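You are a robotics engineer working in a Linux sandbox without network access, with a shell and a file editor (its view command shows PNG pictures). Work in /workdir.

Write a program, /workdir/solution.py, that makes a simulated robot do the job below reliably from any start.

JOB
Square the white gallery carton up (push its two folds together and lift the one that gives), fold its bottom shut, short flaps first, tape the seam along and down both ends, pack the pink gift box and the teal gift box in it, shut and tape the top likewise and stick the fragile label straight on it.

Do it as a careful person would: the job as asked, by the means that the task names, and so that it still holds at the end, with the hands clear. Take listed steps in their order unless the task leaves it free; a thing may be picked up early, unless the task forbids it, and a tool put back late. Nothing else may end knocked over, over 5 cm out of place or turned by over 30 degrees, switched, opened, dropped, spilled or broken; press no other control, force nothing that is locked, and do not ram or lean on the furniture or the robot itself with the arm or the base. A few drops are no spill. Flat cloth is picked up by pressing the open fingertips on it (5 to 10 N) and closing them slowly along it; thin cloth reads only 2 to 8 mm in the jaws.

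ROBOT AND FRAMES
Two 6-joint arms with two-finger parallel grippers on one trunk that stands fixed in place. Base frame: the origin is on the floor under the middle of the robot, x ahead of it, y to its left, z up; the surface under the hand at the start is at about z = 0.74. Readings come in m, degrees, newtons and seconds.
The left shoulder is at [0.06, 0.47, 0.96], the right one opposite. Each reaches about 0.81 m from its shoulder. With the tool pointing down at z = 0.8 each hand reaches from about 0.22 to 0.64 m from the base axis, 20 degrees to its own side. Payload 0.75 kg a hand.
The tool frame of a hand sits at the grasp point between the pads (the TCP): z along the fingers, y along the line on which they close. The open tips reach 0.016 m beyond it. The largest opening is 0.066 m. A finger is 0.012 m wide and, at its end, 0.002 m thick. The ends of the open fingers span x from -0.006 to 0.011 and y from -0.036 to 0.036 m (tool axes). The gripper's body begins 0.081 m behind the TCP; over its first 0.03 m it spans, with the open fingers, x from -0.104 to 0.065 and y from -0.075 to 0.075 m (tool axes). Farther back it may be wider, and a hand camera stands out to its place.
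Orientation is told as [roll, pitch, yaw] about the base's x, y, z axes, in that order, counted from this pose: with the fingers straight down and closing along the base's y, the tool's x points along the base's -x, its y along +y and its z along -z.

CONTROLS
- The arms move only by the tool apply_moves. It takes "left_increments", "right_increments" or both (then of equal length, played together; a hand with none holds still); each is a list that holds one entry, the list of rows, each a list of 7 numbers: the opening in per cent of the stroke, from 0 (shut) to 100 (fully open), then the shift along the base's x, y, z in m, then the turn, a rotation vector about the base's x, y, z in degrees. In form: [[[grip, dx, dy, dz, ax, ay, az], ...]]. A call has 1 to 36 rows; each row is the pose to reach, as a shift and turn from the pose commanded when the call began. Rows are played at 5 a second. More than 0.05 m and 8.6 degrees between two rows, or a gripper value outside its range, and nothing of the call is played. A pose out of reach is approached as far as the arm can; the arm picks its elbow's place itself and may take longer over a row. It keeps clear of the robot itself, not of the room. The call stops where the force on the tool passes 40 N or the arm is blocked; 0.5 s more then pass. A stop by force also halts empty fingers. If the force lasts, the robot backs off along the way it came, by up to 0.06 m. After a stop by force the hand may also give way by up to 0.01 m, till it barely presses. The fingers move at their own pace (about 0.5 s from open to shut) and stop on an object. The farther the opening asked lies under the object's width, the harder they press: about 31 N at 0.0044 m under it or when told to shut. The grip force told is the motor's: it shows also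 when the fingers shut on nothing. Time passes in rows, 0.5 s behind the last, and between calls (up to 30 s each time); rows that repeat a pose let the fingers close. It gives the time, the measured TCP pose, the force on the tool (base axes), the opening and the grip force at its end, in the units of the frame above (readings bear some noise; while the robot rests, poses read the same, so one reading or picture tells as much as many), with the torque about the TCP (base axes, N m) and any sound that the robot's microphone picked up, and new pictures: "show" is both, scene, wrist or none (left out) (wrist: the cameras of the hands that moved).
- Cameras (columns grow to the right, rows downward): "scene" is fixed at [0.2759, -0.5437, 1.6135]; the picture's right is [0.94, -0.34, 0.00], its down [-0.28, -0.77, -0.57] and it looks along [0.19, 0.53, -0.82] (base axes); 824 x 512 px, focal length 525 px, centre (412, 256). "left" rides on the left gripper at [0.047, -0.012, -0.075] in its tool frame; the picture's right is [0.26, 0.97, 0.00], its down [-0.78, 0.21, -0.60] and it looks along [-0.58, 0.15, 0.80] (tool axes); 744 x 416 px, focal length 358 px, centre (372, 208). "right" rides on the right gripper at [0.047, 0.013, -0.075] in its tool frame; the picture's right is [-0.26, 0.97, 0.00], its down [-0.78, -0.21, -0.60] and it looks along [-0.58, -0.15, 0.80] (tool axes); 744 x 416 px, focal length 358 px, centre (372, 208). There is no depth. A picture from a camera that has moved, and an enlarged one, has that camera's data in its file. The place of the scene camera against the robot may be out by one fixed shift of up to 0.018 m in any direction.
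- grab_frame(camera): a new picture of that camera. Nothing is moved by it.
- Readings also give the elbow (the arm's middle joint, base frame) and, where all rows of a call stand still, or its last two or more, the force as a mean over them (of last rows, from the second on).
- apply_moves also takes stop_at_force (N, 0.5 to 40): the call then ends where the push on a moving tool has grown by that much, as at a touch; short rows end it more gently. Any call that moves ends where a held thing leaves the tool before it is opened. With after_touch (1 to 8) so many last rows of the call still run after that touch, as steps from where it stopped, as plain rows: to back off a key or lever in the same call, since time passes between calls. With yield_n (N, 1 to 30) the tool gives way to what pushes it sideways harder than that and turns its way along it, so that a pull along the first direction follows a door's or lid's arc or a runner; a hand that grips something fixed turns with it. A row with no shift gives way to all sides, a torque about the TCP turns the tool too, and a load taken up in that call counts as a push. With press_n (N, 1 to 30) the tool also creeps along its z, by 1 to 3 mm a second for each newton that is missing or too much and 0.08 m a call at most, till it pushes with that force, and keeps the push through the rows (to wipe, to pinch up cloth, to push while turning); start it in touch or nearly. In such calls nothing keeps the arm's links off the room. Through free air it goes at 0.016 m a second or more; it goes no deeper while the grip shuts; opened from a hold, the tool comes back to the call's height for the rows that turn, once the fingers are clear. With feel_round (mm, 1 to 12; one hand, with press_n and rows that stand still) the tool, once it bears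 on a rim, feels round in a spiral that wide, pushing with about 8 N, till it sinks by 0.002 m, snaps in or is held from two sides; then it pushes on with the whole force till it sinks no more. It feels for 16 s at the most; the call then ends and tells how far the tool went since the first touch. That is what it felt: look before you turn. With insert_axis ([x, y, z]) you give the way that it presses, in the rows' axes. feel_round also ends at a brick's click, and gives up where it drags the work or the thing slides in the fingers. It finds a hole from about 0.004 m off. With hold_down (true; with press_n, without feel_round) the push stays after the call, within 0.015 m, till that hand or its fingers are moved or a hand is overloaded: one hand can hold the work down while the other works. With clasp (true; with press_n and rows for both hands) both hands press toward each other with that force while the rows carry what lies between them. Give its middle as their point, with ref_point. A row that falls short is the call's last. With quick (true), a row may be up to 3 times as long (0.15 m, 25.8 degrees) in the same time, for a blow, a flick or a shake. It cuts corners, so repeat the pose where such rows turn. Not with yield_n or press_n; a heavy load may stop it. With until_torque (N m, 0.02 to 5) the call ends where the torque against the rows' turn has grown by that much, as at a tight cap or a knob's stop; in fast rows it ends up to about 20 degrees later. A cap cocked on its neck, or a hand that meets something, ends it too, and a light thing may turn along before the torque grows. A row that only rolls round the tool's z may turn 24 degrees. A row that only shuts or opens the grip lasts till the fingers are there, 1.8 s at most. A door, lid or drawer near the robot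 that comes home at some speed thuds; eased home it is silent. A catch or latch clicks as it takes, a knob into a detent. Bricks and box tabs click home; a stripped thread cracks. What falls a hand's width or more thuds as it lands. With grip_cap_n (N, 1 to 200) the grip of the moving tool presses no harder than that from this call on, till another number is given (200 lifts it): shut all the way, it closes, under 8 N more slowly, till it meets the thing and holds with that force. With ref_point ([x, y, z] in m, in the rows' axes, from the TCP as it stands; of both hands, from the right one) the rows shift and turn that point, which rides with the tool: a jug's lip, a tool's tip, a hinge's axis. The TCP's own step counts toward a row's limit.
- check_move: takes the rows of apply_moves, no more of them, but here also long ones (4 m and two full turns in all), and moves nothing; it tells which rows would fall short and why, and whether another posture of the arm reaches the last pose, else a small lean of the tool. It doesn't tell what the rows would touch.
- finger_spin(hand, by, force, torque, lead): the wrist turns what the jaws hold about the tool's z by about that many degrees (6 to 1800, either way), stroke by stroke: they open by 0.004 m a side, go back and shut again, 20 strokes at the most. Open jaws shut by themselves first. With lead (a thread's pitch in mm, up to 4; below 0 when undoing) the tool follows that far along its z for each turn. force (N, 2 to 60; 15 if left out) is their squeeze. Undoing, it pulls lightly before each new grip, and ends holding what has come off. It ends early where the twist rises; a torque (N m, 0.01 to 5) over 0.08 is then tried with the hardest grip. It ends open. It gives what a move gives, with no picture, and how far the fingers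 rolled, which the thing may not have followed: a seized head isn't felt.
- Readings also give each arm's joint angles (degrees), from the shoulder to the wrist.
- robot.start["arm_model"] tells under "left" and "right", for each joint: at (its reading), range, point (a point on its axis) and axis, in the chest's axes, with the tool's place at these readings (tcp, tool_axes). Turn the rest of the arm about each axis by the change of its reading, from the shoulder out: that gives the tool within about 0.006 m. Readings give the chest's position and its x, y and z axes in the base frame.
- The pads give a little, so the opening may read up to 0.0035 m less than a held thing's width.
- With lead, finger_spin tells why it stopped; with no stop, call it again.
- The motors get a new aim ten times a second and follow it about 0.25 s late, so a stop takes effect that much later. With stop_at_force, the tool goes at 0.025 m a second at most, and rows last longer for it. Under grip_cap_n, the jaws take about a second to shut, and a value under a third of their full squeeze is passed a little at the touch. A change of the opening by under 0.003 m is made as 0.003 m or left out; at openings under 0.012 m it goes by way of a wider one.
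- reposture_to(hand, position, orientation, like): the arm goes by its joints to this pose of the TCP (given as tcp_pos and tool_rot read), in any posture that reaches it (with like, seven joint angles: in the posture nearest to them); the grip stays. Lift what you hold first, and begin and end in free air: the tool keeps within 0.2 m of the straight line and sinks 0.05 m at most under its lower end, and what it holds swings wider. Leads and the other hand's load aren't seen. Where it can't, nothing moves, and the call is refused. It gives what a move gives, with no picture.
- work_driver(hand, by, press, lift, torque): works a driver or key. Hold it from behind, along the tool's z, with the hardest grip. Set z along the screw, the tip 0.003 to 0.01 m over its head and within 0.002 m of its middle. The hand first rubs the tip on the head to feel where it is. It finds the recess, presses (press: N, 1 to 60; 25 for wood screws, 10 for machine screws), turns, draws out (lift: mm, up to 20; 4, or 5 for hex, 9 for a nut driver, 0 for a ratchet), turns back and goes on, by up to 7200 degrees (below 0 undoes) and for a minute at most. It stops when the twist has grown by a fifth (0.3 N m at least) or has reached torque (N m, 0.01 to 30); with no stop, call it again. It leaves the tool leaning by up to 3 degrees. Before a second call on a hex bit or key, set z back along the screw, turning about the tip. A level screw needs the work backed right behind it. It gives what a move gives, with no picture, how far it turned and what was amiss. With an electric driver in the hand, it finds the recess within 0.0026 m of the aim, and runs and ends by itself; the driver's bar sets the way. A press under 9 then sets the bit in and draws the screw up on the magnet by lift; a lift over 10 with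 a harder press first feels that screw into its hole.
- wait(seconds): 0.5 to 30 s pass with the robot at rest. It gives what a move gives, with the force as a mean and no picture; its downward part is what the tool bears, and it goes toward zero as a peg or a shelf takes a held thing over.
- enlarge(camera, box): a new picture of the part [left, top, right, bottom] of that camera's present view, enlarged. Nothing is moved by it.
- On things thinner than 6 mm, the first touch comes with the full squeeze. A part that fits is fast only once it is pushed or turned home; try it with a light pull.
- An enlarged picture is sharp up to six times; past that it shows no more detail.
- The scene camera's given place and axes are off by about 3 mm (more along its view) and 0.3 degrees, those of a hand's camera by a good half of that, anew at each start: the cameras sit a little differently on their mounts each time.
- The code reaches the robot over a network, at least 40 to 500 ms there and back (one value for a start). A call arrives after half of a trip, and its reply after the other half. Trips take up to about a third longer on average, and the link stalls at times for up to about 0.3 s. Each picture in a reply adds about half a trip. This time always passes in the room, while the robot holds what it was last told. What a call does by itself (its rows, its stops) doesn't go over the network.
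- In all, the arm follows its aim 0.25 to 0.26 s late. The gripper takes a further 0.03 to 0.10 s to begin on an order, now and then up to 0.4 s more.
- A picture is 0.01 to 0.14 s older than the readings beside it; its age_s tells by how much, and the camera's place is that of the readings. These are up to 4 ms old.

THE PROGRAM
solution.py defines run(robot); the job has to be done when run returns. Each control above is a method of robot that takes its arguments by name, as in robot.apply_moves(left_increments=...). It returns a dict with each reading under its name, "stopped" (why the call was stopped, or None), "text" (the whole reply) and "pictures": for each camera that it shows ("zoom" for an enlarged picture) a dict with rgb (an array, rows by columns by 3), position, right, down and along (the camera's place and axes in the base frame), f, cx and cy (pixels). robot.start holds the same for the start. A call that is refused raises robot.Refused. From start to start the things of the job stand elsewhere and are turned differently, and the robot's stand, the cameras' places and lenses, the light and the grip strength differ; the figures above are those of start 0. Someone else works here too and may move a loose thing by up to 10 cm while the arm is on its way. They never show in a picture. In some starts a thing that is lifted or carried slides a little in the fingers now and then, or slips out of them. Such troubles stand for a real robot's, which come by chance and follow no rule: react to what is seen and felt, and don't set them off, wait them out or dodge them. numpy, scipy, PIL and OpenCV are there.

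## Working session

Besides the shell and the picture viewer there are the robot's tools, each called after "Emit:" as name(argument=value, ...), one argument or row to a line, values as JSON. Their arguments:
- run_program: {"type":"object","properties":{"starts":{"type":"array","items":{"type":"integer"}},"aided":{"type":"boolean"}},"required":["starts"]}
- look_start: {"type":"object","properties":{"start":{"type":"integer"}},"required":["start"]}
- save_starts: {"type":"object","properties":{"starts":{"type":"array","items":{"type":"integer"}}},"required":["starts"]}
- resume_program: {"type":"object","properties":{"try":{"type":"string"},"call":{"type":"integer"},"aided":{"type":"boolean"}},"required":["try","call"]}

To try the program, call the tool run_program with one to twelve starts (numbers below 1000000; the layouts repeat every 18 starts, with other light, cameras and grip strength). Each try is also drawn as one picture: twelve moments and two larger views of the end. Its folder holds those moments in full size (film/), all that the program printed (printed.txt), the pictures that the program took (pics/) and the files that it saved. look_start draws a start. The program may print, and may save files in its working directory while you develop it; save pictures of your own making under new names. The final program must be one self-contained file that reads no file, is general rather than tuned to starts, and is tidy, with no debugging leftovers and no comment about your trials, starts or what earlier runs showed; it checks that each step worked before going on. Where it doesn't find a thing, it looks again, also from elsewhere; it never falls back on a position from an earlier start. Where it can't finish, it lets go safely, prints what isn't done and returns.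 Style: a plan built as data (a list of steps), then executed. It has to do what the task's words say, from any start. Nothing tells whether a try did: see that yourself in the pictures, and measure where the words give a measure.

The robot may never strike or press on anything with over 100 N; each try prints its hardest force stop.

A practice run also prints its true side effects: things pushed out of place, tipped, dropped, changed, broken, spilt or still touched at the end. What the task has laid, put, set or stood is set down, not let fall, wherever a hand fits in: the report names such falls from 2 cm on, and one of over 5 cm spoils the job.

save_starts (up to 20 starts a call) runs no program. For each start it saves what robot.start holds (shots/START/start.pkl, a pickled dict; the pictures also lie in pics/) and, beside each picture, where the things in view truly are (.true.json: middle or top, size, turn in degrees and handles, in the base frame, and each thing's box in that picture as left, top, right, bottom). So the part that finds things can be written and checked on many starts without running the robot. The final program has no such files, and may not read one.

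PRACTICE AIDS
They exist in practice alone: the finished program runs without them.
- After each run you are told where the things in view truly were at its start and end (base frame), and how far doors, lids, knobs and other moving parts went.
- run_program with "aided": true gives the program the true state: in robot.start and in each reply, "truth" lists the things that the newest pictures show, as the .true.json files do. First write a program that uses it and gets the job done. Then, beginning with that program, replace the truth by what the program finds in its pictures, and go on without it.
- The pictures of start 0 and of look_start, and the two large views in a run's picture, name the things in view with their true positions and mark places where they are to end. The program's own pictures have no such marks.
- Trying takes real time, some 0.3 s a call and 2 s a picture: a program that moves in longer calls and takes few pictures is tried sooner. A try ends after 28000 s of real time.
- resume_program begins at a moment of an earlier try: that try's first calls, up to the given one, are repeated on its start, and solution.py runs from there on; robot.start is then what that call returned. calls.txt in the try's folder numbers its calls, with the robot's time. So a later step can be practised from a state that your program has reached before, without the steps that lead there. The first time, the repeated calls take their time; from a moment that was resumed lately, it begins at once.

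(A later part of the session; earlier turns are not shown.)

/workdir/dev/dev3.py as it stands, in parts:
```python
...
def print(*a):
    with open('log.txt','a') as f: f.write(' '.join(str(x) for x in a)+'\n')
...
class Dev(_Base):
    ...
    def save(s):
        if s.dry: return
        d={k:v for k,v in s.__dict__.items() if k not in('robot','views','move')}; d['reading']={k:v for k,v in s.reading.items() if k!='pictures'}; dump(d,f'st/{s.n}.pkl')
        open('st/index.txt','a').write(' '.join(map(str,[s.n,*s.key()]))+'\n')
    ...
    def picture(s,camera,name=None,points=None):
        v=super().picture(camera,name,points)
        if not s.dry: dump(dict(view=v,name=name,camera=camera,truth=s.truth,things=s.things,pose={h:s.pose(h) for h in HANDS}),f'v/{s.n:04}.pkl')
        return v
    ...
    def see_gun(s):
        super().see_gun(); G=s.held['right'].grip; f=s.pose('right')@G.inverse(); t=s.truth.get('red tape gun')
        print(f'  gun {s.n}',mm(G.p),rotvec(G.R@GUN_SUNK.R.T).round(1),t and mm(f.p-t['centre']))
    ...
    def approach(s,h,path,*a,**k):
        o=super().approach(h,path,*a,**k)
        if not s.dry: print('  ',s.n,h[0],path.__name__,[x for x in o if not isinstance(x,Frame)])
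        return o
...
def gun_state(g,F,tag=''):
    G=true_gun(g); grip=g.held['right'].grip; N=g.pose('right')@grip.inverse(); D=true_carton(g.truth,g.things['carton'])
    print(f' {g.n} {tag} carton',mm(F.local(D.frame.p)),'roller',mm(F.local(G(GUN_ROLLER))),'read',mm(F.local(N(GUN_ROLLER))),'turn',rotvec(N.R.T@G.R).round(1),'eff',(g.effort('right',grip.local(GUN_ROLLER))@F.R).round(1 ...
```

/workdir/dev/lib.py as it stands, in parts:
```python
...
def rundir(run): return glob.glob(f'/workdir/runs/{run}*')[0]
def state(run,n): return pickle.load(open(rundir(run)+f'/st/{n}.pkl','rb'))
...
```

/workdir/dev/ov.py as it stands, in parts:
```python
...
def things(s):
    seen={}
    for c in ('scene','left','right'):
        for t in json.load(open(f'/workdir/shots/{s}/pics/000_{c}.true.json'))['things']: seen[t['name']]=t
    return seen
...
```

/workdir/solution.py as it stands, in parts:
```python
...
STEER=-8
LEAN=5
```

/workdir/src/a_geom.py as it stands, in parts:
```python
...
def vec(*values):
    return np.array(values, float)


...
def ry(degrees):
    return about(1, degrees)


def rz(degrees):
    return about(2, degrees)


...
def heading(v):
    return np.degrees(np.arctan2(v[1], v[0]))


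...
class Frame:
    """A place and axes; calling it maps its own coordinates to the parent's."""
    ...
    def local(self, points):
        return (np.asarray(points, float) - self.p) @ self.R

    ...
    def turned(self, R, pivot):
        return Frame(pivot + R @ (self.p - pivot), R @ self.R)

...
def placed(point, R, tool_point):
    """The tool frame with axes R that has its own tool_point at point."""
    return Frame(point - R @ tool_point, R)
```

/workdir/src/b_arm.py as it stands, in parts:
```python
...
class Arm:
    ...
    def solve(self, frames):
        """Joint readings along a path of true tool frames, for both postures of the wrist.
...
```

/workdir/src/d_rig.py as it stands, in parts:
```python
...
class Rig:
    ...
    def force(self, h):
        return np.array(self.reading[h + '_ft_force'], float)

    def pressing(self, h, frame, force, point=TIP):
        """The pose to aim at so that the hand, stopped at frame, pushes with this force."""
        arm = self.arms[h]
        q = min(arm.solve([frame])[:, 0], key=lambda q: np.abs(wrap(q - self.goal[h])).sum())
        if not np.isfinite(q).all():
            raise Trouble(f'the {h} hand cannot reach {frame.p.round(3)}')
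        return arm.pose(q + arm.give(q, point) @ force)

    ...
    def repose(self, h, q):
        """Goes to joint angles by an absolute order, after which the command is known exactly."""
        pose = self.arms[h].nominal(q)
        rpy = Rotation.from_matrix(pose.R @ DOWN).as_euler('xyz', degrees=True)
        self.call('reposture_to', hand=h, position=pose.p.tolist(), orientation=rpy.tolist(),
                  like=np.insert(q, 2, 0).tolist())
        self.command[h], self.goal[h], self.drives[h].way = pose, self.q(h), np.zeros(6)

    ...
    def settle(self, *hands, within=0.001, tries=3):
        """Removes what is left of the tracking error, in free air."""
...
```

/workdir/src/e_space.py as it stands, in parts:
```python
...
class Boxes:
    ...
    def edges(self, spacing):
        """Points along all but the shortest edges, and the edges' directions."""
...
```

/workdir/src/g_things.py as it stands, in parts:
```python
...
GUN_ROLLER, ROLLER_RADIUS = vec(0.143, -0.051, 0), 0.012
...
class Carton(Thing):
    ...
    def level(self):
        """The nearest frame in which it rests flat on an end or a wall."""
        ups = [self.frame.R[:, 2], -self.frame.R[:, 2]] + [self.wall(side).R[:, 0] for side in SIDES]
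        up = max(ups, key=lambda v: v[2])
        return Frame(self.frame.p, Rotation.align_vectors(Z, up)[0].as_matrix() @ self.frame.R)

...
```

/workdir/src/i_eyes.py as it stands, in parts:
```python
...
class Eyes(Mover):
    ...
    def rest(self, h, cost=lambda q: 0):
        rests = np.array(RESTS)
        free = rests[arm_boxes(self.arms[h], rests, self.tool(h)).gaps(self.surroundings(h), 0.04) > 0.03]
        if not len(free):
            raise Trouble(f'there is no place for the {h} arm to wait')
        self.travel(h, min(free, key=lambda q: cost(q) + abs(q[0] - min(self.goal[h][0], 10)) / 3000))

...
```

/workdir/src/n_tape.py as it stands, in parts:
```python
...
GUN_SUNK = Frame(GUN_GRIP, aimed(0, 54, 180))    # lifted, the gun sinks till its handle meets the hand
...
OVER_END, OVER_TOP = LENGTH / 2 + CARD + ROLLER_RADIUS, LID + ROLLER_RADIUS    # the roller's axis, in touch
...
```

```bash
cd /workdir; cat src/o_pack.py; cat dev/old/e44.py
```

```text
# --------------------------------------------------------- packing and label

GENTLE_GRIP = 12
FLOOR = -0.045    # the inside of the shut bottom, in the carton's frame
RELAY_PLACES = [Frame(vec(0.41, y, TABLE_TOP), rz(-55)) for y in (-0.05, -0.03, -0.07)]    # both hands reach these
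LABEL_PINCH = 0.017


def gift_grip(turn, pitch, along, depth):
    return placed(rz(turn) @ vec(along, 0, GIFT[2] - depth), aimed(turn, pitch), TIP)


class Packing(Taping):
    """Puts the gift boxes crosswise on the carton's floor, and the label on its top."""

    def __init__(self, robot):
        super().__init__(robot)
        self.contents = {}    # gift box: its place along the carton
        self.label_laid = False

    def in_carton(self, name):
        return (np.abs(self.things['carton'].frame.local(self.things[name].frame.p)[:2]) < vec(LENGTH, WIDTH) / 2).all()

    def is_packed(self, name):
        carton = self.see('carton')
        if self.in_carton(name):
            floor = carton.frame(grid((-0.09, 0.09), (-0.06, 0.06), 0.005) + Z * (FLOOR + GIFT[2]))
            view = self.look('right', name, floor.mean(0), 0.3, Z, 15)
            self.rest('right')
            share = view.likeness(self.things[name].colour, view.project(floor)[None]).mean()
            print('share', name, round(share, 2))
            if share > 0.08:
                fit = self.match(self.things[name], [view])
                box = self.things.pop(name)
                self.contents[name] = carton.frame.local((fit.thing if fit.sure() else box).frame.p)[0]
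                return True
        self.see(name)
        return False

    def pack(self, name):
        try:
            self.put_in(name)
        except NoPosture:
            if self.held:
                raise
            self.relay(name)

    def take_gift(self, h, name, above, grip):
        self.go(h, above.toward(grip, 0.55))
        self.settle(h)
        self.go(h, grip, 0.01)
        self.take(h, name, (GIFT[1] - 0.006, GIFT[1] + 0.003), GENTLE_GRIP)

    def relay(self, name):
        """Moves a gift box to where the right hand can take it."""
        def relaying_a_box(turn, pitch, along, place):
            grip = gift_grip(turn, pitch, along, 0.02)
            here, there = self.things[name].frame @ grip, place @ Frame(Z * 0, rz(-turn)) @ grip
            return [here + Z * 0.06, here, here + Z * 0.045, there + Z * 0.045, there + Z * 0.001, there + Z * 0.06]

        def options():
            return [(turn, pitch, along, place) for place in RELAY_PLACES if self.room(name, [place]) > 0.012
                    for along in (0, -0.02, 0.02, -0.04, 0.04) for pitch in (20, 10, 30, 40) for turn in (0, 180)]

        h = 'left' if self.things[name].frame.p[1] > -0.12 else 'right'
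        path = relaying_a_box(*self.close_in(name, Way(h, relaying_a_box, options, STROKE)))
        self.take_gift(h, name, *path[:2])
        self.go(h, path[2:4])
        self.go(h, path[4], 0.008)
        self.release(h, STROKE)
        self.go(h, path[5])

    def put_in(self, name):
        """The first box goes toward the end whose flap stands straighter, the second one beside it."""
        carton = self.things['carton']
        if self.contents:
            first, = self.contents.values()
            x = first - np.sign(first) * (GIFT[1] + 0.01)
        else:
            x = -0.042 if carton.flaps[0, 1] > carton.flaps[180, 1] else 0.042

        def inside(turn, x, height):
            return carton.frame @ Frame(vec(x, 0, FLOOR + height), ry(-310 * x) @ rz(-90 - turn))

        def packing_a_box(turn):
            grip = gift_grip(turn, 23, 0.035, 0.013)
            here = self.things[name].frame @ grip
            way = [inside(turn, *place) @ grip for place in ((0, 0.19), (0, 0.05), (x, 0.045), (x, 0.008 + abs(x) / 7))]
            return [here + Z * 0.06, here, here + Z * 0.2] + way

        turn, = self.close_in(name, Way('right', packing_a_box, [(0,), (180,)], STROKE, ('carton',)))
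        path = packing_a_box(turn)
        self.take_gift('right', name, *path[:2])
        self.go('right', path[2:4])
        self.settle('right')
        self.go('right', path[4], 0.01)
        self.go('right', path[5:], 0.005, turn=2)
        self.release('right', 0.062, carton.frame @ Frame(vec(x, 0, FLOOR), rz(-90 - turn)))
        self.go('right', path[5:2:-1], 0.01)

    def label_place(self):
        """On the front flap, along the seam."""
        carton = self.things['carton']
        return carton.level() @ Frame(vec(0, 0.031 * sind(carton.front), LID), rz(180))

    def is_labelled(self):
        self.see('carton')
        if not self.label_laid:
            return False
        place = self.label_place()
        self.things['label'] = Thing(place, LABEL_SHAPE, 'red', LABEL_BAND)
        return self.see('label').frame.near(place, 0.03, 10)

    def stick_label(self):
        """Takes the label by the end that stands out of its feeder, lets the other end touch down and
        lowers it in an arc; then dabs it down."""
        def pinch(roll, out=0.0):
            frame = self.things['feeder'].frame
            return placed(frame(LABEL_PINCH - LABEL_END - out, 0, 0), frame.R @ aimed(0, 80, roll), TIP)

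        def lay(roll, angle):
            place = self.label_place()
            point = X * LABEL_END + ry(angle) @ X * (LABEL_PINCH - 2 * LABEL_END + 0.001)
            return placed(place(point), place.R @ aimed(0, 65, roll), TIP)

        def taking_the_label(roll):
            return [pinch(roll, 0.05), pinch(roll), pinch(roll, 0.04) + Z * 0.05]

        def laying_the_label(roll):
            return [lay(roll, 39) + Z * 0.05, lay(roll, 39), lay(roll, 5), lay(roll, 5) - self.label_place().R[:, 0] * 0.035]

        def dab(yaw, pitch, roll, x, height=0.0):
            place = self.label_place()
            return touching(place(x, 0, height), place.R @ aimed(yaw, pitch, roll))

        def dabbing_the_label(*option):
            return [dab(*option, 0.04, 0.03), dab(*option, 0.04), dab(*option, -0.048)]

        if self.label_laid:
            raise Trouble('the label does not lie straight on the carton')
        if 'left' not in self.held:
            rolls = [option for _, option, _ in self.choose('left', laying_the_label, [(90,), (-90,)], 0.008, ('carton',))]
            roll, = self.close_in('feeder', Way('left', taking_the_label, rolls, 0.024))
            self.go('left', pinch(roll), 0.01)
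            self.settle('left')
            self.go('left', 0.0, hold=3, options={'grip_cap_n': FULL_GRIP})
            label = Thing(self.things['feeder'].frame, LABEL_SHAPE)
            self.hold('left', 'label', label, label.frame.inverse() @ self.aim('left'))
            self.go('left', pinch(roll, 0.01) + Z * 0.01, 0.004)
            self.go('left', [pinch(roll, 0.04) + Z * 0.05, pinch(roll, 0.04) + Z * 0.1], 0.008)
        roll = 90 * np.sign(self.held['left'].grip.R[2, 1] * aimed(0, 80, 90)[2, 1])
        self.approach('left', laying_the_label, [(roll,)], None, ('carton',))
        self.glance('carton', 'left')
        self.go('left', lay(roll, 39) + Z * 0.012, 0.01)
        self.settle('left')
        self.go('left', [lay(roll, angle) for angle in (39, 34, 28, 22, 16, 10)], 0.004)
        self.settle('left', tries=1)
        self.go('left', lay(roll, 5), 0.004)
        self.label_laid = True
        self.release('left', 0.008, self.label_place())
        self.go('left', [lay(roll, 5) + self.label_place().R @ vec(-back, 0, up)
                         for back, up in ((0.012, 0), (0.035, 0.003), (0.045, 0.03))], 0.003)
        where = self.approach('left', dabbing_the_label, [
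            (yaw, pitch, turn) for pitch in (55, 65) for yaw in (0, -15) for turn in (0, 180, 90, -90)], 0.0, ('carton', 'label'))
        for x in (0.04, 0.01, -0.02, -0.048):
            self.go('left', [dab(*where, x, 0.018), dab(*where, x, 0.004), self.pressing('left', dab(*where, x), -Z * 6),
                             dab(*where, x, 0.018)], 0.004)
def experiment(g):
    C=cc(g,'','top'); F=g.F=Frame(C.frame.p,rz(heading(C.frame.R[:,0]))); top=0.053
    g.reach('left',Frame(vec(0.3,0.2,1.02),DOWN))
    G=g.things['gun'].frame; held=Frame(vec(-0.042,GUN_HANDLE_Y,0.0),aimed(0,35,180)); T=G@held
    g.reach('right',T-T.R[:,2]*0.07,STROKE); g.pic('right'); t=g.truth['red tape gun']; G=Frame(t['centre'],rz(t['yaw'])); T=G@held
    g.move(right=T,step=0.015); g.settle('right'); g.move(right=0.0,hold=3,options=dict(grip_cap_n=200)); g.pic('right')
    g.gun0=g.things.pop('gun'); g.held=held; g.loads['right']=GUN_SHAPE.at(held.inverse())
    def inhand(tag): g.pic('right'); g.held=true_gun(g).inverse()@g.pose('right'); print(g.n,tag,g.held.p.round(4),rotvec(g.held.R@aimed(0,35,180).T).round(1)); g.loads['right']=GUN_SHAPE.at(g.held.inverse())
    g.move(right=T+Z*0.1,step=0.015); inhand('lifted')
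    def hold(s,p,z=0): return placed(F(0.066,0,top+z),F.R@aimed(180,p,s),TIP)
    def holding(s,p): return [hold(s,p,z) for z in (0.07,0.03,0)]
    o,q=g.choose('left',holding,[(s,p) for p in (45,55) for s in (0,180)],STROKE,ignore=('carton',))
    g.travel('left',q[0],STROKE); g.settle('left'); g.move(left=[hold(*o,0.04),hold(*o,0.015)],step=0.005)
    g.move(left=g.pressing('left',hold(*o),-Z*14),step=0.005,hold=2); C=cc(g,'both','top')
    def gun(x,z,lean): return F@placed(vec(x,0,z),ry(lean)@np.column_stack([-Z,-X,Y]),GUN_ROLLER)@g.held
    def pr(x,z,lean,fx,fz): return g.pressing('right',gun(x,z,lean),F.R@vec(fx,0,fz),g.held.local(GUN_ROLLER))
    def show(tag):
        D=true_carton(g,'top',near=135); G=true_gun(g); rp=g.held.local(GUN_ROLLER); N=g.pose('right')@g.held.inverse()
        print(g.n,tag,'carton',(F.local(D.frame.p)*1000).round(),'roller',(F.local(G(GUN_ROLLER))*1000).round(),'read',(F.local(N(GUN_ROLLER))*1000).round(),'twist',rotvec(N.R.T@G.R).round(1),'eff',(g.effort('right',rp)@F.R).round(1),g.width('right'))
    x0=-0.1155; L=-50
    def taping(): return [gun(x0-0.03,0.02,L),gun(x0,0,L),gun(x0,0.05,L),gun(-0.1,0.065,-10),gun(0,0.065,20)]
    why(g,'right',taping(),0.022,('carton','left'))
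    _,q=g.choose('right',taping,[()],ignore=('carton','left','table')); g.travel('right',q[0]); inhand('there')
    g.move(right=gun(x0-0.006,0,L),step=0.01); g.settle('right'); show('ready'); g.pic('left')
    g.move(right=[gun(x0,0,L),pr(x0,0,L,9,0)],step=0.003,hold=1); show('pressed')
    g.move(right=pr(x0,0.047,L,9,0),step=0.004); show('up')
    g.move(right=[pr(-0.1015-0.014*cosd(b),0.051+0.014*sind(b),L+b*0.45,8*cosd(b),-6*sind(b)) for b in range(10,91,10)],step=0.004,turn=3); show('corner')
    g.move(right=[pr(x,0.065,l,0,-6) for x,l in ((-0.06,0),(0.005,5))],step=0.006,turn=3); show('middle')
    x1=0.1155; L=next(l for l in range(75,40,-3) if np.isfinite(g.arms['right'].solve([pr(x1,0.05,l,-8,0),pr(x1,0.0,l,-8,0),gun(x1+0.005,0.05,l)])).all()); print('L',L)
    rest=[gun(0.085,0.065,25),gun(0.1,0.065,35),gun(x1,0.05,L),gun(x1,0,L),gun(x1,0,35)]
    q=g.arms['right'].follow([g.aim('right')]+rest,g.goal['right'])[1:]
    swept=arm_boxes(g.arms['right'],q,g.tool('right')); g.things['swept']=Thing(Frame(vec(0,0,0)),Boxes(swept.middle.reshape(-1,3),swept.axes.reshape(-1,3,3),swept.half.reshape(-1,3)))
    T=g.pose('left'); g.move(left=[T+Z*0.005,T+Z*0.03+F.R@X*0.02],step=0.01)
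    def steady(x,y,yaw,p,s,z=0): return placed(F(x,y,top+z),F.R@aimed(yaw,p,s),TIP)
    def steadying(*o): return [steady(*o,0.03),steady(*o)]
    o,q=g.choose('left',steadying,[(x,y,yaw,p,s) for y in (-0.03,-0.04) for x in (0,-0.025) for yaw in (100,115,130,145) for p in (45,60) for s in (0,180,90,-90)],0.0,ignore=('carton','right')); print(o); del g.things['swept']
    def waiting(d,z): return [steady(*o,z)+F.R@Y*-d]
    _,qw=g.choose('left',waiting,[(d,z) for d in (0.04,0.06,0.08) for z in (0.03,0.06)],0.0); g.travel('left',qw[0],0.0); show('left away')
    g.move(right=pr(0.085,0.065,25,0,-6),step=0.006,turn=3); show('top end')
    g.move(left=[steady(*o,0.02),steady(*o,0.005)],step=0.01); g.move(left=g.pressing('left',steady(*o),-Z*14),step=0.005,hold=1)
    g.move(right=[pr(0.1015,0.065,35,0,-6),pr(0.112,0.060,45,0,-4),gun(x1+0.003,0.054,55),gun(x1+0.003,0.044,L)],step=0.004,turn=3); show('past')
    g.move(right=pr(x1,0.044,L,-8,0),step=0.004,hold=1); show('pressed')
    for z in (0.02,-0.002): g.move(right=pr(x1,z,L,-8,0),step=0.004); show('down')
    g.move(right=[pr(x1,0,L,-2,0),pr(x1,0,35,-2,0)],step=0.004,turn=3); show('leant')
    g.move(right=[gun(x1+0.03,0,30),gun(x1+0.03,0.12,20)],step=0.01); show('away')
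    T=g.pose('left'); g.move(left=[T+Z*0.005,T+Z*0.06],step=0.01); g.reach('left',Frame(vec(0.33,0.25,1.0),DOWN)); inhand('end')
    T=Frame(vec(0.505,-0.45,0.769),rz(9))@g.held
    g.reach('right',T+Z*0.1); g.move(right=T+Z*0.002,step=0.008,hold=2)
    g.move(right=STROKE,hold=2); g.move(right=T-T.R[:,2]*0.07); g.loads['right']=None; g.things['gun']=Thing(T@g.held.inverse(),GUN_SHAPE); g.pic('right'); print(g.truth['red tape gun'])
    look(g,'left',F(0.1,0,0.02),[(y,p,r) for y in (-40,-60,-20) for p in (60,50) for r in (0,180)]); g.peek(F.p); cc(g,'','top')
```

```bash
cd /workdir; cat > /tmp/a.py <<'E'
exec(open('/workdir/dev/lib.py').read())
import glob
print(sorted(int(f.split('/')[-1][:-4]) for f in glob.glob(rundir('091')+'/st/*.pkl')),sorted(int(f.split('/')[-1][:-4]) for f in glob.glob(rundir('092')+'/st/*.pkl')))
d=state('092',sorted(int(f.split('/')[-1][:-4]) for f in glob.glob(rundir('092')+'/st/*.pkl'))[0])
g=Dev.__new__(Dev); g.__dict__.update(d); g.dry=True
frame=g.things['carton'].level(); print(frame.p,heading(frame.R[:,0]), g.arms['right'].errors.round(1))
arm=g.arms['right']
for name,grip in (('std',GUN_SUNK),):
  for zc in (frame.p[2],0.793):
    F=Frame(vec(0.42,-0.15,zc),rz(133)); print('zc',zc)
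    def nose(x,z,lean,steer=0):
        face=np.degrees(np.arctan2(x-np.clip(x,-0.1,0.1),max(z-0.05,0)))
        return F@placed(vec(x,0,z),ry(face)@rz(steer)@ry(lean-face)@np.column_stack([-Z,-X,Y]),GUN_ROLLER)@grip
    for x,z,l in [(-OVER_END,0,l) for l in(-70,-60,-50,-40)]+[(-OVER_END,0.05,l) for l in(-70,-60,-50,-40)]+[(-0.1,OVER_TOP,l) for l in (-20,0,20,35)]+[(0.1,OVER_TOP,l) for l in (20,45)]+[(OVER_END,z,l) for z in (0.05,0) for l in (60,70,80,90)]:
        q=max(arm.solve([nose(x,z,l)])[:,0],key=leeway); w=nose(x,z,l)(0,0,-0.2)
        print(round(x,3),z,l,q.round(),'reach',np.linalg.norm(w-arm.shoulder).round(3),'wrist',w.round(2))
E
python3 /tmp/a.py; dev/log 091 40 200
```

```text
[217, 238] [217]
[ 0.42355209 -0.14672939  0.86133387] 133.21577476527185 [-0.6 -0.3  0.1  2.4 -0.2  0.8  0.2 -1.3 -1.4 -0.5  0.3  1.1  0.2  0.2 -0. ]
zc 0.8613338741521611
-0.116 0 -70 [ -8.  67.  38.  68.  99. -31.] reach 0.59 wrist [ 0.64 -0.56  0.95]
-0.116 0 -60 [ -7.  56.  47.  62.  94. -36.] reach 0.576 wrist [ 0.63 -0.55  1.01]
-0.116 0 -50 [ -5.  47.  56.  56.  88. -40.] reach 0.56 wrist [ 0.61 -0.52  1.06]
-0.116 0 -40 [ -2.  37.  64.  50.  81. -43.] reach 0.543 wrist [ 0.58 -0.5   1.11]
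-0.116 0.05 -70 [ -8.  63.  37.  69. 101. -26.] reach 0.591 wrist [ 0.64 -0.56  1.  ]
-0.116 0.05 -60 [ -7.  53.  43.  62.  97. -30.] reach 0.582 wrist [ 0.63 -0.55  1.06]
-0.116 0.05 -50 [ -5.  45.  50.  56.  92. -34.] reach 0.571 wrist [ 0.61 -0.52  1.11]
-0.116 0.05 -40 [ -2.  36.  57.  49.  87. -36.] reach 0.558 wrist [ 0.58 -0.5   1.16]
-0.1 0.065 -20 [  8.  18.  69.  34.  74. -34.] reach 0.529 wrist [ 0.5  -0.41  1.24]
-0.1 0.065 0 [ 22.   7.  79.  12.  61. -26.] reach 0.502 wrist [ 0.43 -0.33  1.27]
-0.1 0.065 20 [ 40.   1.  88. -20.  54.  -6.] reach 0.475 wrist [ 0.34 -0.24  1.26]
-0.1 0.065 35 [ 53.   2.  93. -44.  56.  12.] reach 0.457 wrist [ 0.29 -0.18  1.23]
0.1 0.065 20 [ 69.   9.  78. -35.  69.  24.] reach 0.505 wrist [ 0.21 -0.09  1.26]
0.1 0.065 45 [ 84.  25.  67. -58.  85.  28.] reach 0.533 wrist [0.11 0.   1.2 ]
0.116 0.05 60 [ 90.  39.  59. -68.  93.  28.] reach 0.553 wrist [0.06 0.06 1.11]
0.116 0.05 70 [ 93.  48.  53. -74.  98.  25.] reach 0.564 wrist [0.04 0.08 1.06]
0.116 0.05 80 [ 94.  56.  49. -81. 102.  21.] reach 0.573 wrist [0.03 0.1  1.01]
0.116 0.05 90 [ 95.  64.  44. -88. 105.  18.] reach 0.58 wrist [0.02 0.11 0.95]
0.116 0 60 [ 90.  42.  64. -68.  90.  35.] reach 0.542 wrist [0.06 0.06 1.06]
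0.116 0 70 [ 93.  51.  57. -74.  96.  31.] reach 0.557 wrist [0.04 0.08 1.01]
0.116 0 80 [ 94.  60.  50. -80. 100.  27.] reach 0.571 wrist [0.03 0.1  0.96]
0.116 0 90 [  95.   70.   42.   93. -104. -158.] reach 0.583 wrist [0.02 0.11 0.9 ]
zc 0.793
-0.116 0 -70 [ -8.  76.  33.  68.  98. -35.] reach 0.596 wrist [ 0.64 -0.56  0.88]
-0.116 0 -60 [ -7.  63.  48.  62.  91. -43.] reach 0.575 wrist [ 0.63 -0.55  0.94]
-0.116 0 -50 [ -5.  52.  60.  57.  83. -48.] reach 0.552 wrist [ 0.61 -0.52  0.99]
-0.116 0 -40 [  -2.   42.   70. -128.  -75.  129.] reach 0.529 wrist [ 0.58 -0.5   1.04]
-0.116 0.05 -70 [ -8.  69.  37.  68.  99. -32.] reach 0.591 wrist [ 0.64 -0.56  0.93]
-0.116 0.05 -60 [ -7.  58.  48.  62.  93. -38.] reach 0.575 wrist [ 0.63 -0.55  0.99]
-0.116 0.05 -50 [ -5.  48.  57.  56.  87. -42.] reach 0.557 wrist [ 0.61 -0.52  1.04]
-0.116 0.05 -40 [ -2.  38.  66.  50.  80. -45.] reach 0.538 wrist [ 0.58 -0.5   1.09]
-0.1 0.065 -20 [  8.  19.  81.  37.  64. -43.] reach 0.496 wrist [ 0.5  -0.41  1.17]
-0.1 0.065 0 [ 22.   7.  92.  14.  49. -30.] reach 0.462 wrist [ 0.43 -0.33  1.2 ]
-0.1 0.065 20 [ 40.   3.  99. -23.  42.  -0.] reach 0.434 wrist [ 0.34 -0.24  1.2 ]
-0.1 0.065 35 [ 53.   5. 103. -52.  47.  24.] reach 0.42 wrist [ 0.29 -0.18  1.16]
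0.1 0.065 20 [ 69.  10.  90. -39.  58.  32.] reach 0.468 wrist [ 0.21 -0.09  1.2 ]
0.1 0.065 45 [ 84.  27.  77. -59.  78.  38.] reach 0.506 wrist [0.11 0.   1.13]
0.116 0.05 60 [ 90.  43.  65. -68.  89.  37.] reach 0.538 wrist [0.06 0.06 1.05]
0.116 0.05 70 [ 93.  52.  58. -73.  95.  34.] reach 0.555 wrist [0.04 0.08 0.99]
0.116 0.05 80 [ 94.  62.  49. -80. 100.  29.] reach 0.571 wrist [0.03 0.1  0.94]
0.116 0.05 90 [ 95.  73.  40. -86. 104.  23.] reach 0.585 wrist [0.02 0.11 0.88]
0.116 0 60 [ 90.  47.  68. -68.  86.  43.] reach 0.533 wrist [0.06 0.06 1.  ]
0.116 0 70 [ 93.  57.  58. -73.  93.  39.] reach 0.555 wrist [0.04 0.08 0.94]
0.116 0 80 [  94.   68.   47.  101.  -99. -148.] reach 0.575 wrist [0.03 0.1  0.89]
0.116 0 90 [  95.   81.   33.   94. -104. -157.] reach 0.594 wrist [0.02 0.11 0.83]
#### 091_start6
resumed (np.float64(0.0006), -90, '/workdir/runs/090_start6/st/194.pkl')
   195 r taking_the_gun [7, 19]
  see 196 gun 1v b0.79 s0.15 T[ 503 -453  769] yaw10.0 tilt0 d[1 0 0] dyaw-0.1
   209 l holding_the_flaps [0, 45]
  see 211 carton 2v b0.96 s0.06 T[ 422 -148  861] psi133 up1.00 sk-2 [92,46,94,46] [0,2,0,-1] | d[0 0 0] r[0 0 0] sk1 [8,1,2,1] [0,0,1,2]
  see 217 carton 2v b0.95 s0.07 T[ 423 -147  861] psi133 up1.00 sk-2 [92,90,94,90] [0,1,0,0] | d[0 0 0] r[0 0 0] sk0 [5,-2,2,1] [0,1,1,1]
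saved 217
   218 r starting_the_strip []
  gun 220 [-51 -16  -8] [1.3 1.  0.6] [-4  1  0]
 trace 222 run_strip:1951 [ 423 -147  861] psi133 up1.00 sk-2 [92,90,94,90] [0,1,0,0]
  [222] t=509 r p[ 0.6282 -0.3562  0.954 ] e[ -2  -2 -13] F[25.3 -3.  -6.5] w0.0218 g20.4
  TEXT 226 ['heard: rip']
 trace 227 run_strip:1953 [ 423 -147  861] psi133 up1.00 sk-2 [92,90,94,90] [0,1,0,0]
  [227] t=514 r p[ 0.6184 -0.3425  0.9637] e[  1 -13  -4] F[17.  -5.3 -7.5] w0.0231 g20.3
  TEXT 228 ['heard: rip, rip']
 trace 229 run_strip:1954 [ 423 -147  861] psi133 up1.00 sk-2 [92,90,94,90] [0,1,0,0]
  [229] t=518 r p[ 0.6202 -0.3378  1.0157] e[ 2 -8  0] F[18.2 -4.4 -7.4] w0.0231 g20.4
 trace 232 run_strip:1955 [ 423 -147  861] psi133 up1.00 sk-2 [92,90,94,90] [0,1,0,0]
  [232] t=529 r p[ 0.5445 -0.263   1.1098] e[-1  1 -6] F[17.5  3.7  1.5] w0.0219 g19.9
  TEXT 233 ['heard: rip']
 trace 234 run_strip:1957 [ 423 -147  861] psi133 up1.00 sk-2 [92,90,94,90] [0,1,0,0]
  [234] t=532 r p[ 0.5462 -0.2688  1.0949] e[ 0 -2 -1] F[ 2.1 -1.1  1.2] w0.0218 g20.4
  TEXT 235 ['heard: rip, snap']
 trace 236 run_strip:1958 [ 423 -147  861] psi133 up1.00 sk-2 [92,90,94,90] [0,1,0,0]
  [236] t=539 r p[ 0.4329 -0.1531  1.1097] e[-5 -2  3] F[9.4 5.5 1.9] w0.0228 g19.6
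 trace 238 run_strip:1965 [ 423 -147  861] psi133 up1.00 sk-2 [92,90,94,90] [0,1,0,0]
  [238] t=542 l p[ 0.3752 -0.0912  0.9575] e[ 1  1 -3] F[-1.  -0.5 -6. ] w0.066 g0.2
halted
end call 238 real 104 cpu 3
```

```bash
cd /workdir; cat > dev/x4.py <<'E'
def experiment(g):
    frame=g.things['carton'].level()
    def nose(x,z,lean,twist=0,steer=0):
        face=np.degrees(np.arctan2(x-np.clip(x,-0.1,0.1),max(z-0.05,0)))
        gun=placed(vec(x,0,z),ry(face)@rz(steer)@ry(lean-face)@np.column_stack([-Z,-X,Y]),GUN_ROLLER); grip=g.held['right'].grip
        return frame@gun@grip.turned(rz(-twist),grip.p)
    def pressed(x,z,lean,force,twist=0,steer=0): return g.pressing('right',nose(x,z,lean,twist,steer),frame.R@force,g.held['right'].grip.local(GUN_ROLLER))
    def starting_the_strip(): return [nose(-OVER_END-0.03,0.025,-50),nose(-OVER_END,0.008,-50),nose(-OVER_END,0.055,-50),nose(-0.1,OVER_TOP,-10),nose(0,OVER_TOP,5)]
    def go(tag,*a,**k): g.go('right',*a,**k); g.picture('scene','trace',g.things['carton'].edges()[0]+Z*0.05); gun_state(g,frame,tag)
    g.approach('right',starting_the_strip,[()],None,('carton','left','table')); g.see_gun()
    g.go('right',nose(-OVER_END-0.006,0.0,-50),0.01); g.settle('right'); go('ready',nose(-OVER_END-0.006,0.0,-50))
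    go('press',pressed(-OVER_END,0.0,-50,X*7,4),0.004,hold=1)
    go('up',pressed(-OVER_END,0.022,-50,X*7,4),0.004)
    go('up',pressed(-OVER_END,0.044,-50,X*7,4),0.004)
    go('unload',nose(-OVER_END-0.002,0.05,-50,2),0.004)
    go('over',[nose(-OVER_END,OVER_TOP+0.004,-25),nose(-0.098,OVER_TOP+0.006,LEAN,0,STEER)],0.004,turn=3)
    g.see_gun(); g.go('right',nose(-0.098,OVER_TOP+0.004,LEAN,0,STEER)); g.settle('right'); go('ready',nose(-0.098,OVER_TOP+0.004,LEAN,0,STEER))
    go('press',pressed(-0.098,OVER_TOP,LEAN,-Z*7,0,STEER),0.003,hold=1)
    for x in (-0.07,-0.045,-0.02,0.005): go('top',pressed(x,OVER_TOP,LEAN,-Z*7,0,STEER),0.006,turn=3)
    g.save()
    go('off',[nose(0.005,OVER_TOP+0.1,LEAN)],0.01); g.rest('right'); g.picture('scene','trace',g.things['carton'].edges()[0])
E
dev/mk dev/x4.py STEER=0 LEAN=20
```

```text
built
```

Emit:
resume_program(
  try="091_start6",
  call=217,
  aided=true,
)

```text
start 6: the program ran to its end; ended at 560 s after 42 calls; force stops 0; side effects: pk carton back bottom is still touched; pk carton front bottom is still touched; pk gun is still touched; picture: runs/093_start6/film.png
truly, at the start (base frame, m): white gallery carton middle [0.47, -0.02, 0.742], turned -90.0 degrees; pink gift box middle [0.379, 0.22, 0.757], turned -93.0 degrees; white gallery carton inside top [0.425, -0.02, 0.813], turned -90.0 degrees; teal gift box middle [0.473, 0.229, 0.757], turned -105.0 degrees; fragile label middle [0.585, 0.26, 0.815], turned -93.0 degrees; white gallery carton front bottom flap middle [0.384, -0.02, 0.742], turned to 0.0 degrees (shut 90.0, open 0.0); white gallery carton left bottom flap middle [0.388, 0.01, 0.748], turned to 0.0 degrees (shut 90.0, open 0.0); white gallery carton back bottom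 flap middle [0.384, -0.16, 0.751], turned to 0.0 degrees (shut 90.0, open 0.0); label feeder middle [0.611, 0.259, 0.777], turned -93.0 degrees; white gallery carton right bottom flap middle [0.388, -0.19, 0.744], turned to -0.0 degrees (shut 90.0, open 0.0); white gallery carton left wall middle [0.47, 0.01, 0.748], turned to 2.0 degrees (shut 90.0, open 0.0); white gallery carton back wall middle [0.47, -0.16, 0.751], turned to 178.0 degrees (shut 90.0, open 0.0); white gallery carton right wall middle [0.47, -0.19, 0.744], turned to 2.0 degrees (shut 90.0, open 0.0); white gallery carton left top flap middle [0.552, 0.01, 0.748], turned to 0.0 degrees (shut 90.0, open 0.0); white gallery carton front top flap middle [0.556, -0.02, 0.742], turned to 0.0 degrees (shut 90.0, open 0.0); white gallery carton back top flap middle [0.556, -0.16, 0.751], turned to 0.0 degrees (shut 90.0, open 0.0)
truly, at the end (base frame, m): white gallery carton middle [0.477, -0.098, 0.861], turned 133.0 degrees; pink gift box middle [0.379, 0.22, 0.757], turned -93.0 degrees; white gallery carton inside top [0.425, -0.148, 0.906], turned 133.0 degrees; teal gift box middle [0.473, 0.229, 0.757], turned -105.0 degrees; fragile label middle [0.585, 0.26, 0.815], turned -93.0 degrees; white gallery carton right bottom flap middle [0.377, -0.099, 0.907], turned to 92.2 degrees (shut 90.0, open 0.0); white gallery carton right wall middle [0.353, -0.073, 0.861], turned to 88.4 degrees (shut 90.0, open 0.0); red tape gun middle [0.245, -0.451, 1.072], turned -174.0 degrees; white gallery carton back bottom flap middle [0.396, -0.17, 0.912], turned to 90.4 degrees (shut 90.0, open 0.0); white gallery carton front bottom flap middle [0.451, -0.123, 0.912], turned to 90.5 degrees (shut 90.0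, open 0.0); white gallery carton back wall middle [0.37, -0.195, 0.861], turned to 91.6 degrees (shut 90.0, open 0.0); white gallery carton left bottom flap middle [0.47, -0.194, 0.906], turned to 94.3 degrees (shut 90.0, open 0.0); white gallery carton back top flap middle [0.371, -0.194, 0.775], turned to 0.7 degrees (shut 90.0, open 0.0); white gallery carton left wall middle [0.494, -0.221, 0.861], turned to 88.4 degrees (shut 90.0, open 0.0); white gallery carton left top flap middle [0.494, -0.221, 0.779], turned to -0.0 degrees (shut 90.0, open 0.0)
truly, parts that move: white gallery carton front bottom flap turns from 90 (shut) to 0 (open) degrees: 0 at the start, 0 to 90.5 on the way, 90.5 at the end; white gallery carton left bottom flap turns from 90 (shut) to 0 (open) degrees: 0 at the start, 0 to 94.3 on the way, 94.3 at the end; white gallery carton back bottom flap turns from 90 (shut) to 0 (open) degrees: 0 at the start, 0 to 90.5 on the way, 90.4 at the end; white gallery carton right bottom flap turns from 90 (shut) to 0 (open) degrees: -0 at the start, -0 to 92.2 on the way, 92.2 at the end; white gallery carton left wall turns from 90 (shut) to 0 (open) degrees: 2 at the start, 2 to 88.5 on the way, 88.4 at the end; white gallery carton back wall turns from 90 (shut) to 0 (open) degrees: 178 at the start, 91.5 to 178 on the way, 91.6 at the end; white gallery carton right wall turns from 90 (shut) to 0 (open) degrees: 2 at the start, 2 to 88.5 on the way, 88.4 at the end; white gallery carton left top flap turns from 90 (shut) to 0 (open) degrees: 0 at the start, 0 to 0 on the way, -0 at the end
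```

```bash
cd /workdir; dev/log - 40 200
```

```text
#### 093_start6
resumed (np.float64(0.0056), -92, '/workdir/runs/092_start6/st/217.pkl')
   218 r starting_the_strip []
  gun 220 [-52 -16  -9] [1.2 1.1 0.5] [-3  1  1]
 226 ready carton [0 0 0] roller [-127    0    2] read [-123    0    4] turn [ 0.1 -0.4  0.6] eff [-0.2 -1.4 -0.4] w 0.0218
  TEXT 227 ['heard: rip']
 228 press carton [0 0 0] roller [-115    4   -4] read [-103    4   15] turn [ 0.1 -0.4  6.1] eff [ 5.1 -1.   1.3] w 0.0227
  TEXT 229 ['heard: rip']
 230 up carton [0 0 0] roller [-115    3   13] read [-102    2   34] turn [ 0.1 -0.6  6.9] eff [ 3.8 -0.5  1.5] w 0.0229
  TEXT 231 ['heard: rip']
 232 up carton [0 0 0] roller [-114    4   37] read [-102    2   57] turn [ 0.2 -1.   6.5] eff [ 3.5 -1.2  1. ] w 0.023
 234 unload carton [0 0 0] roller [-132   -3   34] read [-117   -2   55] turn [ 0.1 -0.4  7.1] eff [1.2 2.3 1.7] w 0.023
 237 over carton [0 0 0] roller [-94   5  64] read [-87   5  63] turn [ 0.2 -0.9  1.5] eff [-0.9  3.4 10.7] w 0.0218
  gun 239 [-55 -17  -6] [0.1 1.3 0.6] [-1  1 -4]
 245 ready carton [0 0 0] roller [-104    0   72] read [-98   1  67] turn [ 0.  -0.2  1.5] eff [0.3 0.1 0.6] w 0.0218
  TEXT 246 ['heard: rip']
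 247 press carton [0 0 0] roller [-94  -1  63] read [-90  -2  59] turn [ 0.1 -0.3  1.1] eff [0.1 5.1 0.3] w 0.0218
  TEXT 248 ['heard: rip']
 249 top carton [0 0 0] roller [-72   6  63] read [-68   4  59] turn [ 0.1 -0.8  1.1] eff [0.6 2.5 0.6] w 0.0218
  TEXT 250 ['heard: rip']
 251 top carton [0 0 0] roller [-47   2  63] read [-44   0  58] turn [ 0.2 -0.9  1. ] eff [0.8 5.3 1.8] w 0.0218
 253 top carton [0 0 0] roller [-21   3  63] read [-18   2  58] turn [ 0.1 -0.7  1. ] eff [0.  3.1 0.1] w 0.0218
 255 top carton [0 0 0] roller [ 4  3 63] read [ 8  3 58] turn [ 0.1 -0.5  1. ] eff [-0.3  1.2 -1.3] w 0.0218
  TEXT 256 ['heard: snap']
 257 off carton [0 0 0] roller [ 10   0 170] read [ 13   1 166] turn [ 0.1 -0.3  0.7] eff [-0.9  4.2  4.4] w 0.0218
end call 259 real 95 cpu 1
```

```bash
cd /workdir; python3 dev/tr.py 093 0.5; cat dev/tr.py
```

```text
"tr.py run [scale] [from] [to]: the traced pictures"
exec(open('/workdir/dev/lib.py').read())
k=float(sys.argv[2]) if len(sys.argv)>2 else 0.5; a,b=(int(x) for x in sys.argv[3:5]) if len(sys.argv)>4 else (0,9999)
ims=[]
for d in saved(sys.argv[1],None,'trace'):
    if a<=d['n']<=b: im=cv2.resize(d['view'].rgb,None,fx=k,fy=k,interpolation=cv2.INTER_AREA); cv2.putText(im,str(d['n']),(4,16),0,0.55,(255,255,0),2); ims.append(im)
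show(ims,max(1,int(1700/(824*k))))
```

View /workdir/pics/m.png

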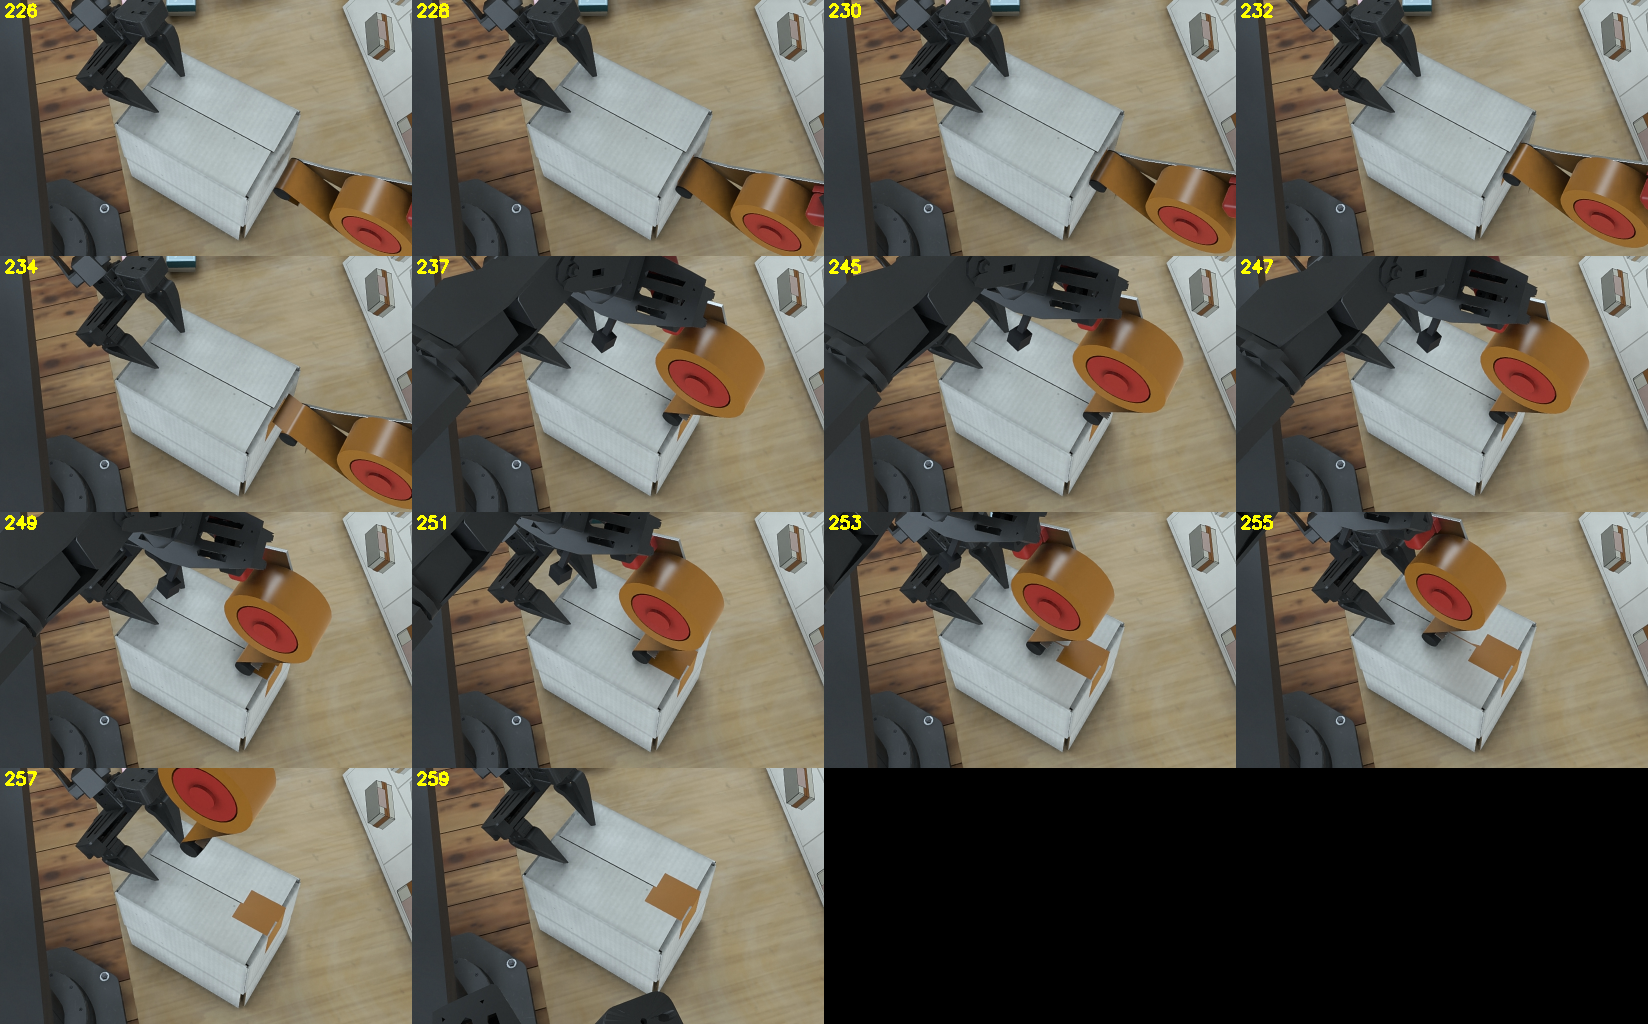

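```bash
cd /workdir; grep -l press_n dev/*.py dev/old/*.py
```

```text
(no output)
```

```bash
cd /workdir; cat > dev/x4.py <<'E'
def experiment(g):
    frame=g.things['carton'].level()
    def nose(x,z,lean,twist=0,steer=0):
        face=np.degrees(np.arctan2(x-np.clip(x,-0.1,0.1),max(z-0.05,0)))
        gun=placed(vec(x,0,z),ry(face)@rz(steer)@ry(lean-face)@np.column_stack([-Z,-X,Y]),GUN_ROLLER); grip=g.held['right'].grip
        return frame@gun@grip.turned(rz(-twist),grip.p)
    def starting_the_strip(): return [nose(-OVER_END-0.03,0.025,-50),nose(-OVER_END,0.008,-50),nose(-OVER_END,0.055,-50),nose(-0.1,OVER_TOP,-10),nose(0,OVER_TOP,5)]
    def go(tag,*a,**k): g.go('right',*a,**k); t=g.reading['text']; g.picture('scene','trace',g.things['carton'].edges()[0]+Z*0.05); gun_state(g,frame,tag); print('      F',(g.force('right')@frame.R).round(1))
    def push(n,way): return {'press_n':n,'insert_axis':(frame.R@way).tolist()}
    g.approach('right',starting_the_strip,[()],None,('carton','left','table')); g.see_gun()
    g.go('right',nose(-OVER_END-0.003,0.0,-50),0.01); g.settle('right'); go('ready',nose(-OVER_END-0.003,0.0,-50))
    go('press',nose(-OVER_END-0.003,0.0,-50,2),0.004,hold=10,options=push(WALL,X))
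    go('up',nose(-OVER_END-0.003,0.022,-50,4),0.002,options=push(WALL,X))
    go('up',nose(-OVER_END-0.003,0.044,-50,4),0.002,options=push(WALL,X))
    go('unload',nose(-OVER_END-0.02,0.05,-50,2),0.004); g.repose('right',g.q('right'))
    go('over',[nose(-OVER_END-0.002,OVER_TOP+0.008,-25),nose(-0.098,OVER_TOP+0.008,LEAN,0,STEER)],0.004,turn=3)
    g.see_gun(); g.go('right',nose(-0.098,OVER_TOP+0.004,LEAN,0,STEER)); g.settle('right'); go('ready',nose(-0.098,OVER_TOP+0.004,LEAN,0,STEER))
    g.save()
    go('press',nose(-0.098,OVER_TOP+0.004,LEAN),0.003,hold=10,options=push(TOP,-Z))
    for x in (-0.07,-0.045,-0.02,0.005): go('top',nose(x,OVER_TOP+0.004,LEAN),0.003,turn=3,options=push(TOP,-Z))
    g.save()
    go('off',[nose(0.005,OVER_TOP+0.1,LEAN)],0.01); g.rest('right'); g.picture('scene','trace',g.things['carton'].edges()[0])
E
dev/mk dev/x4.py STEER=0 LEAN=20 WALL=3 TOP=6
```

```text
built
```

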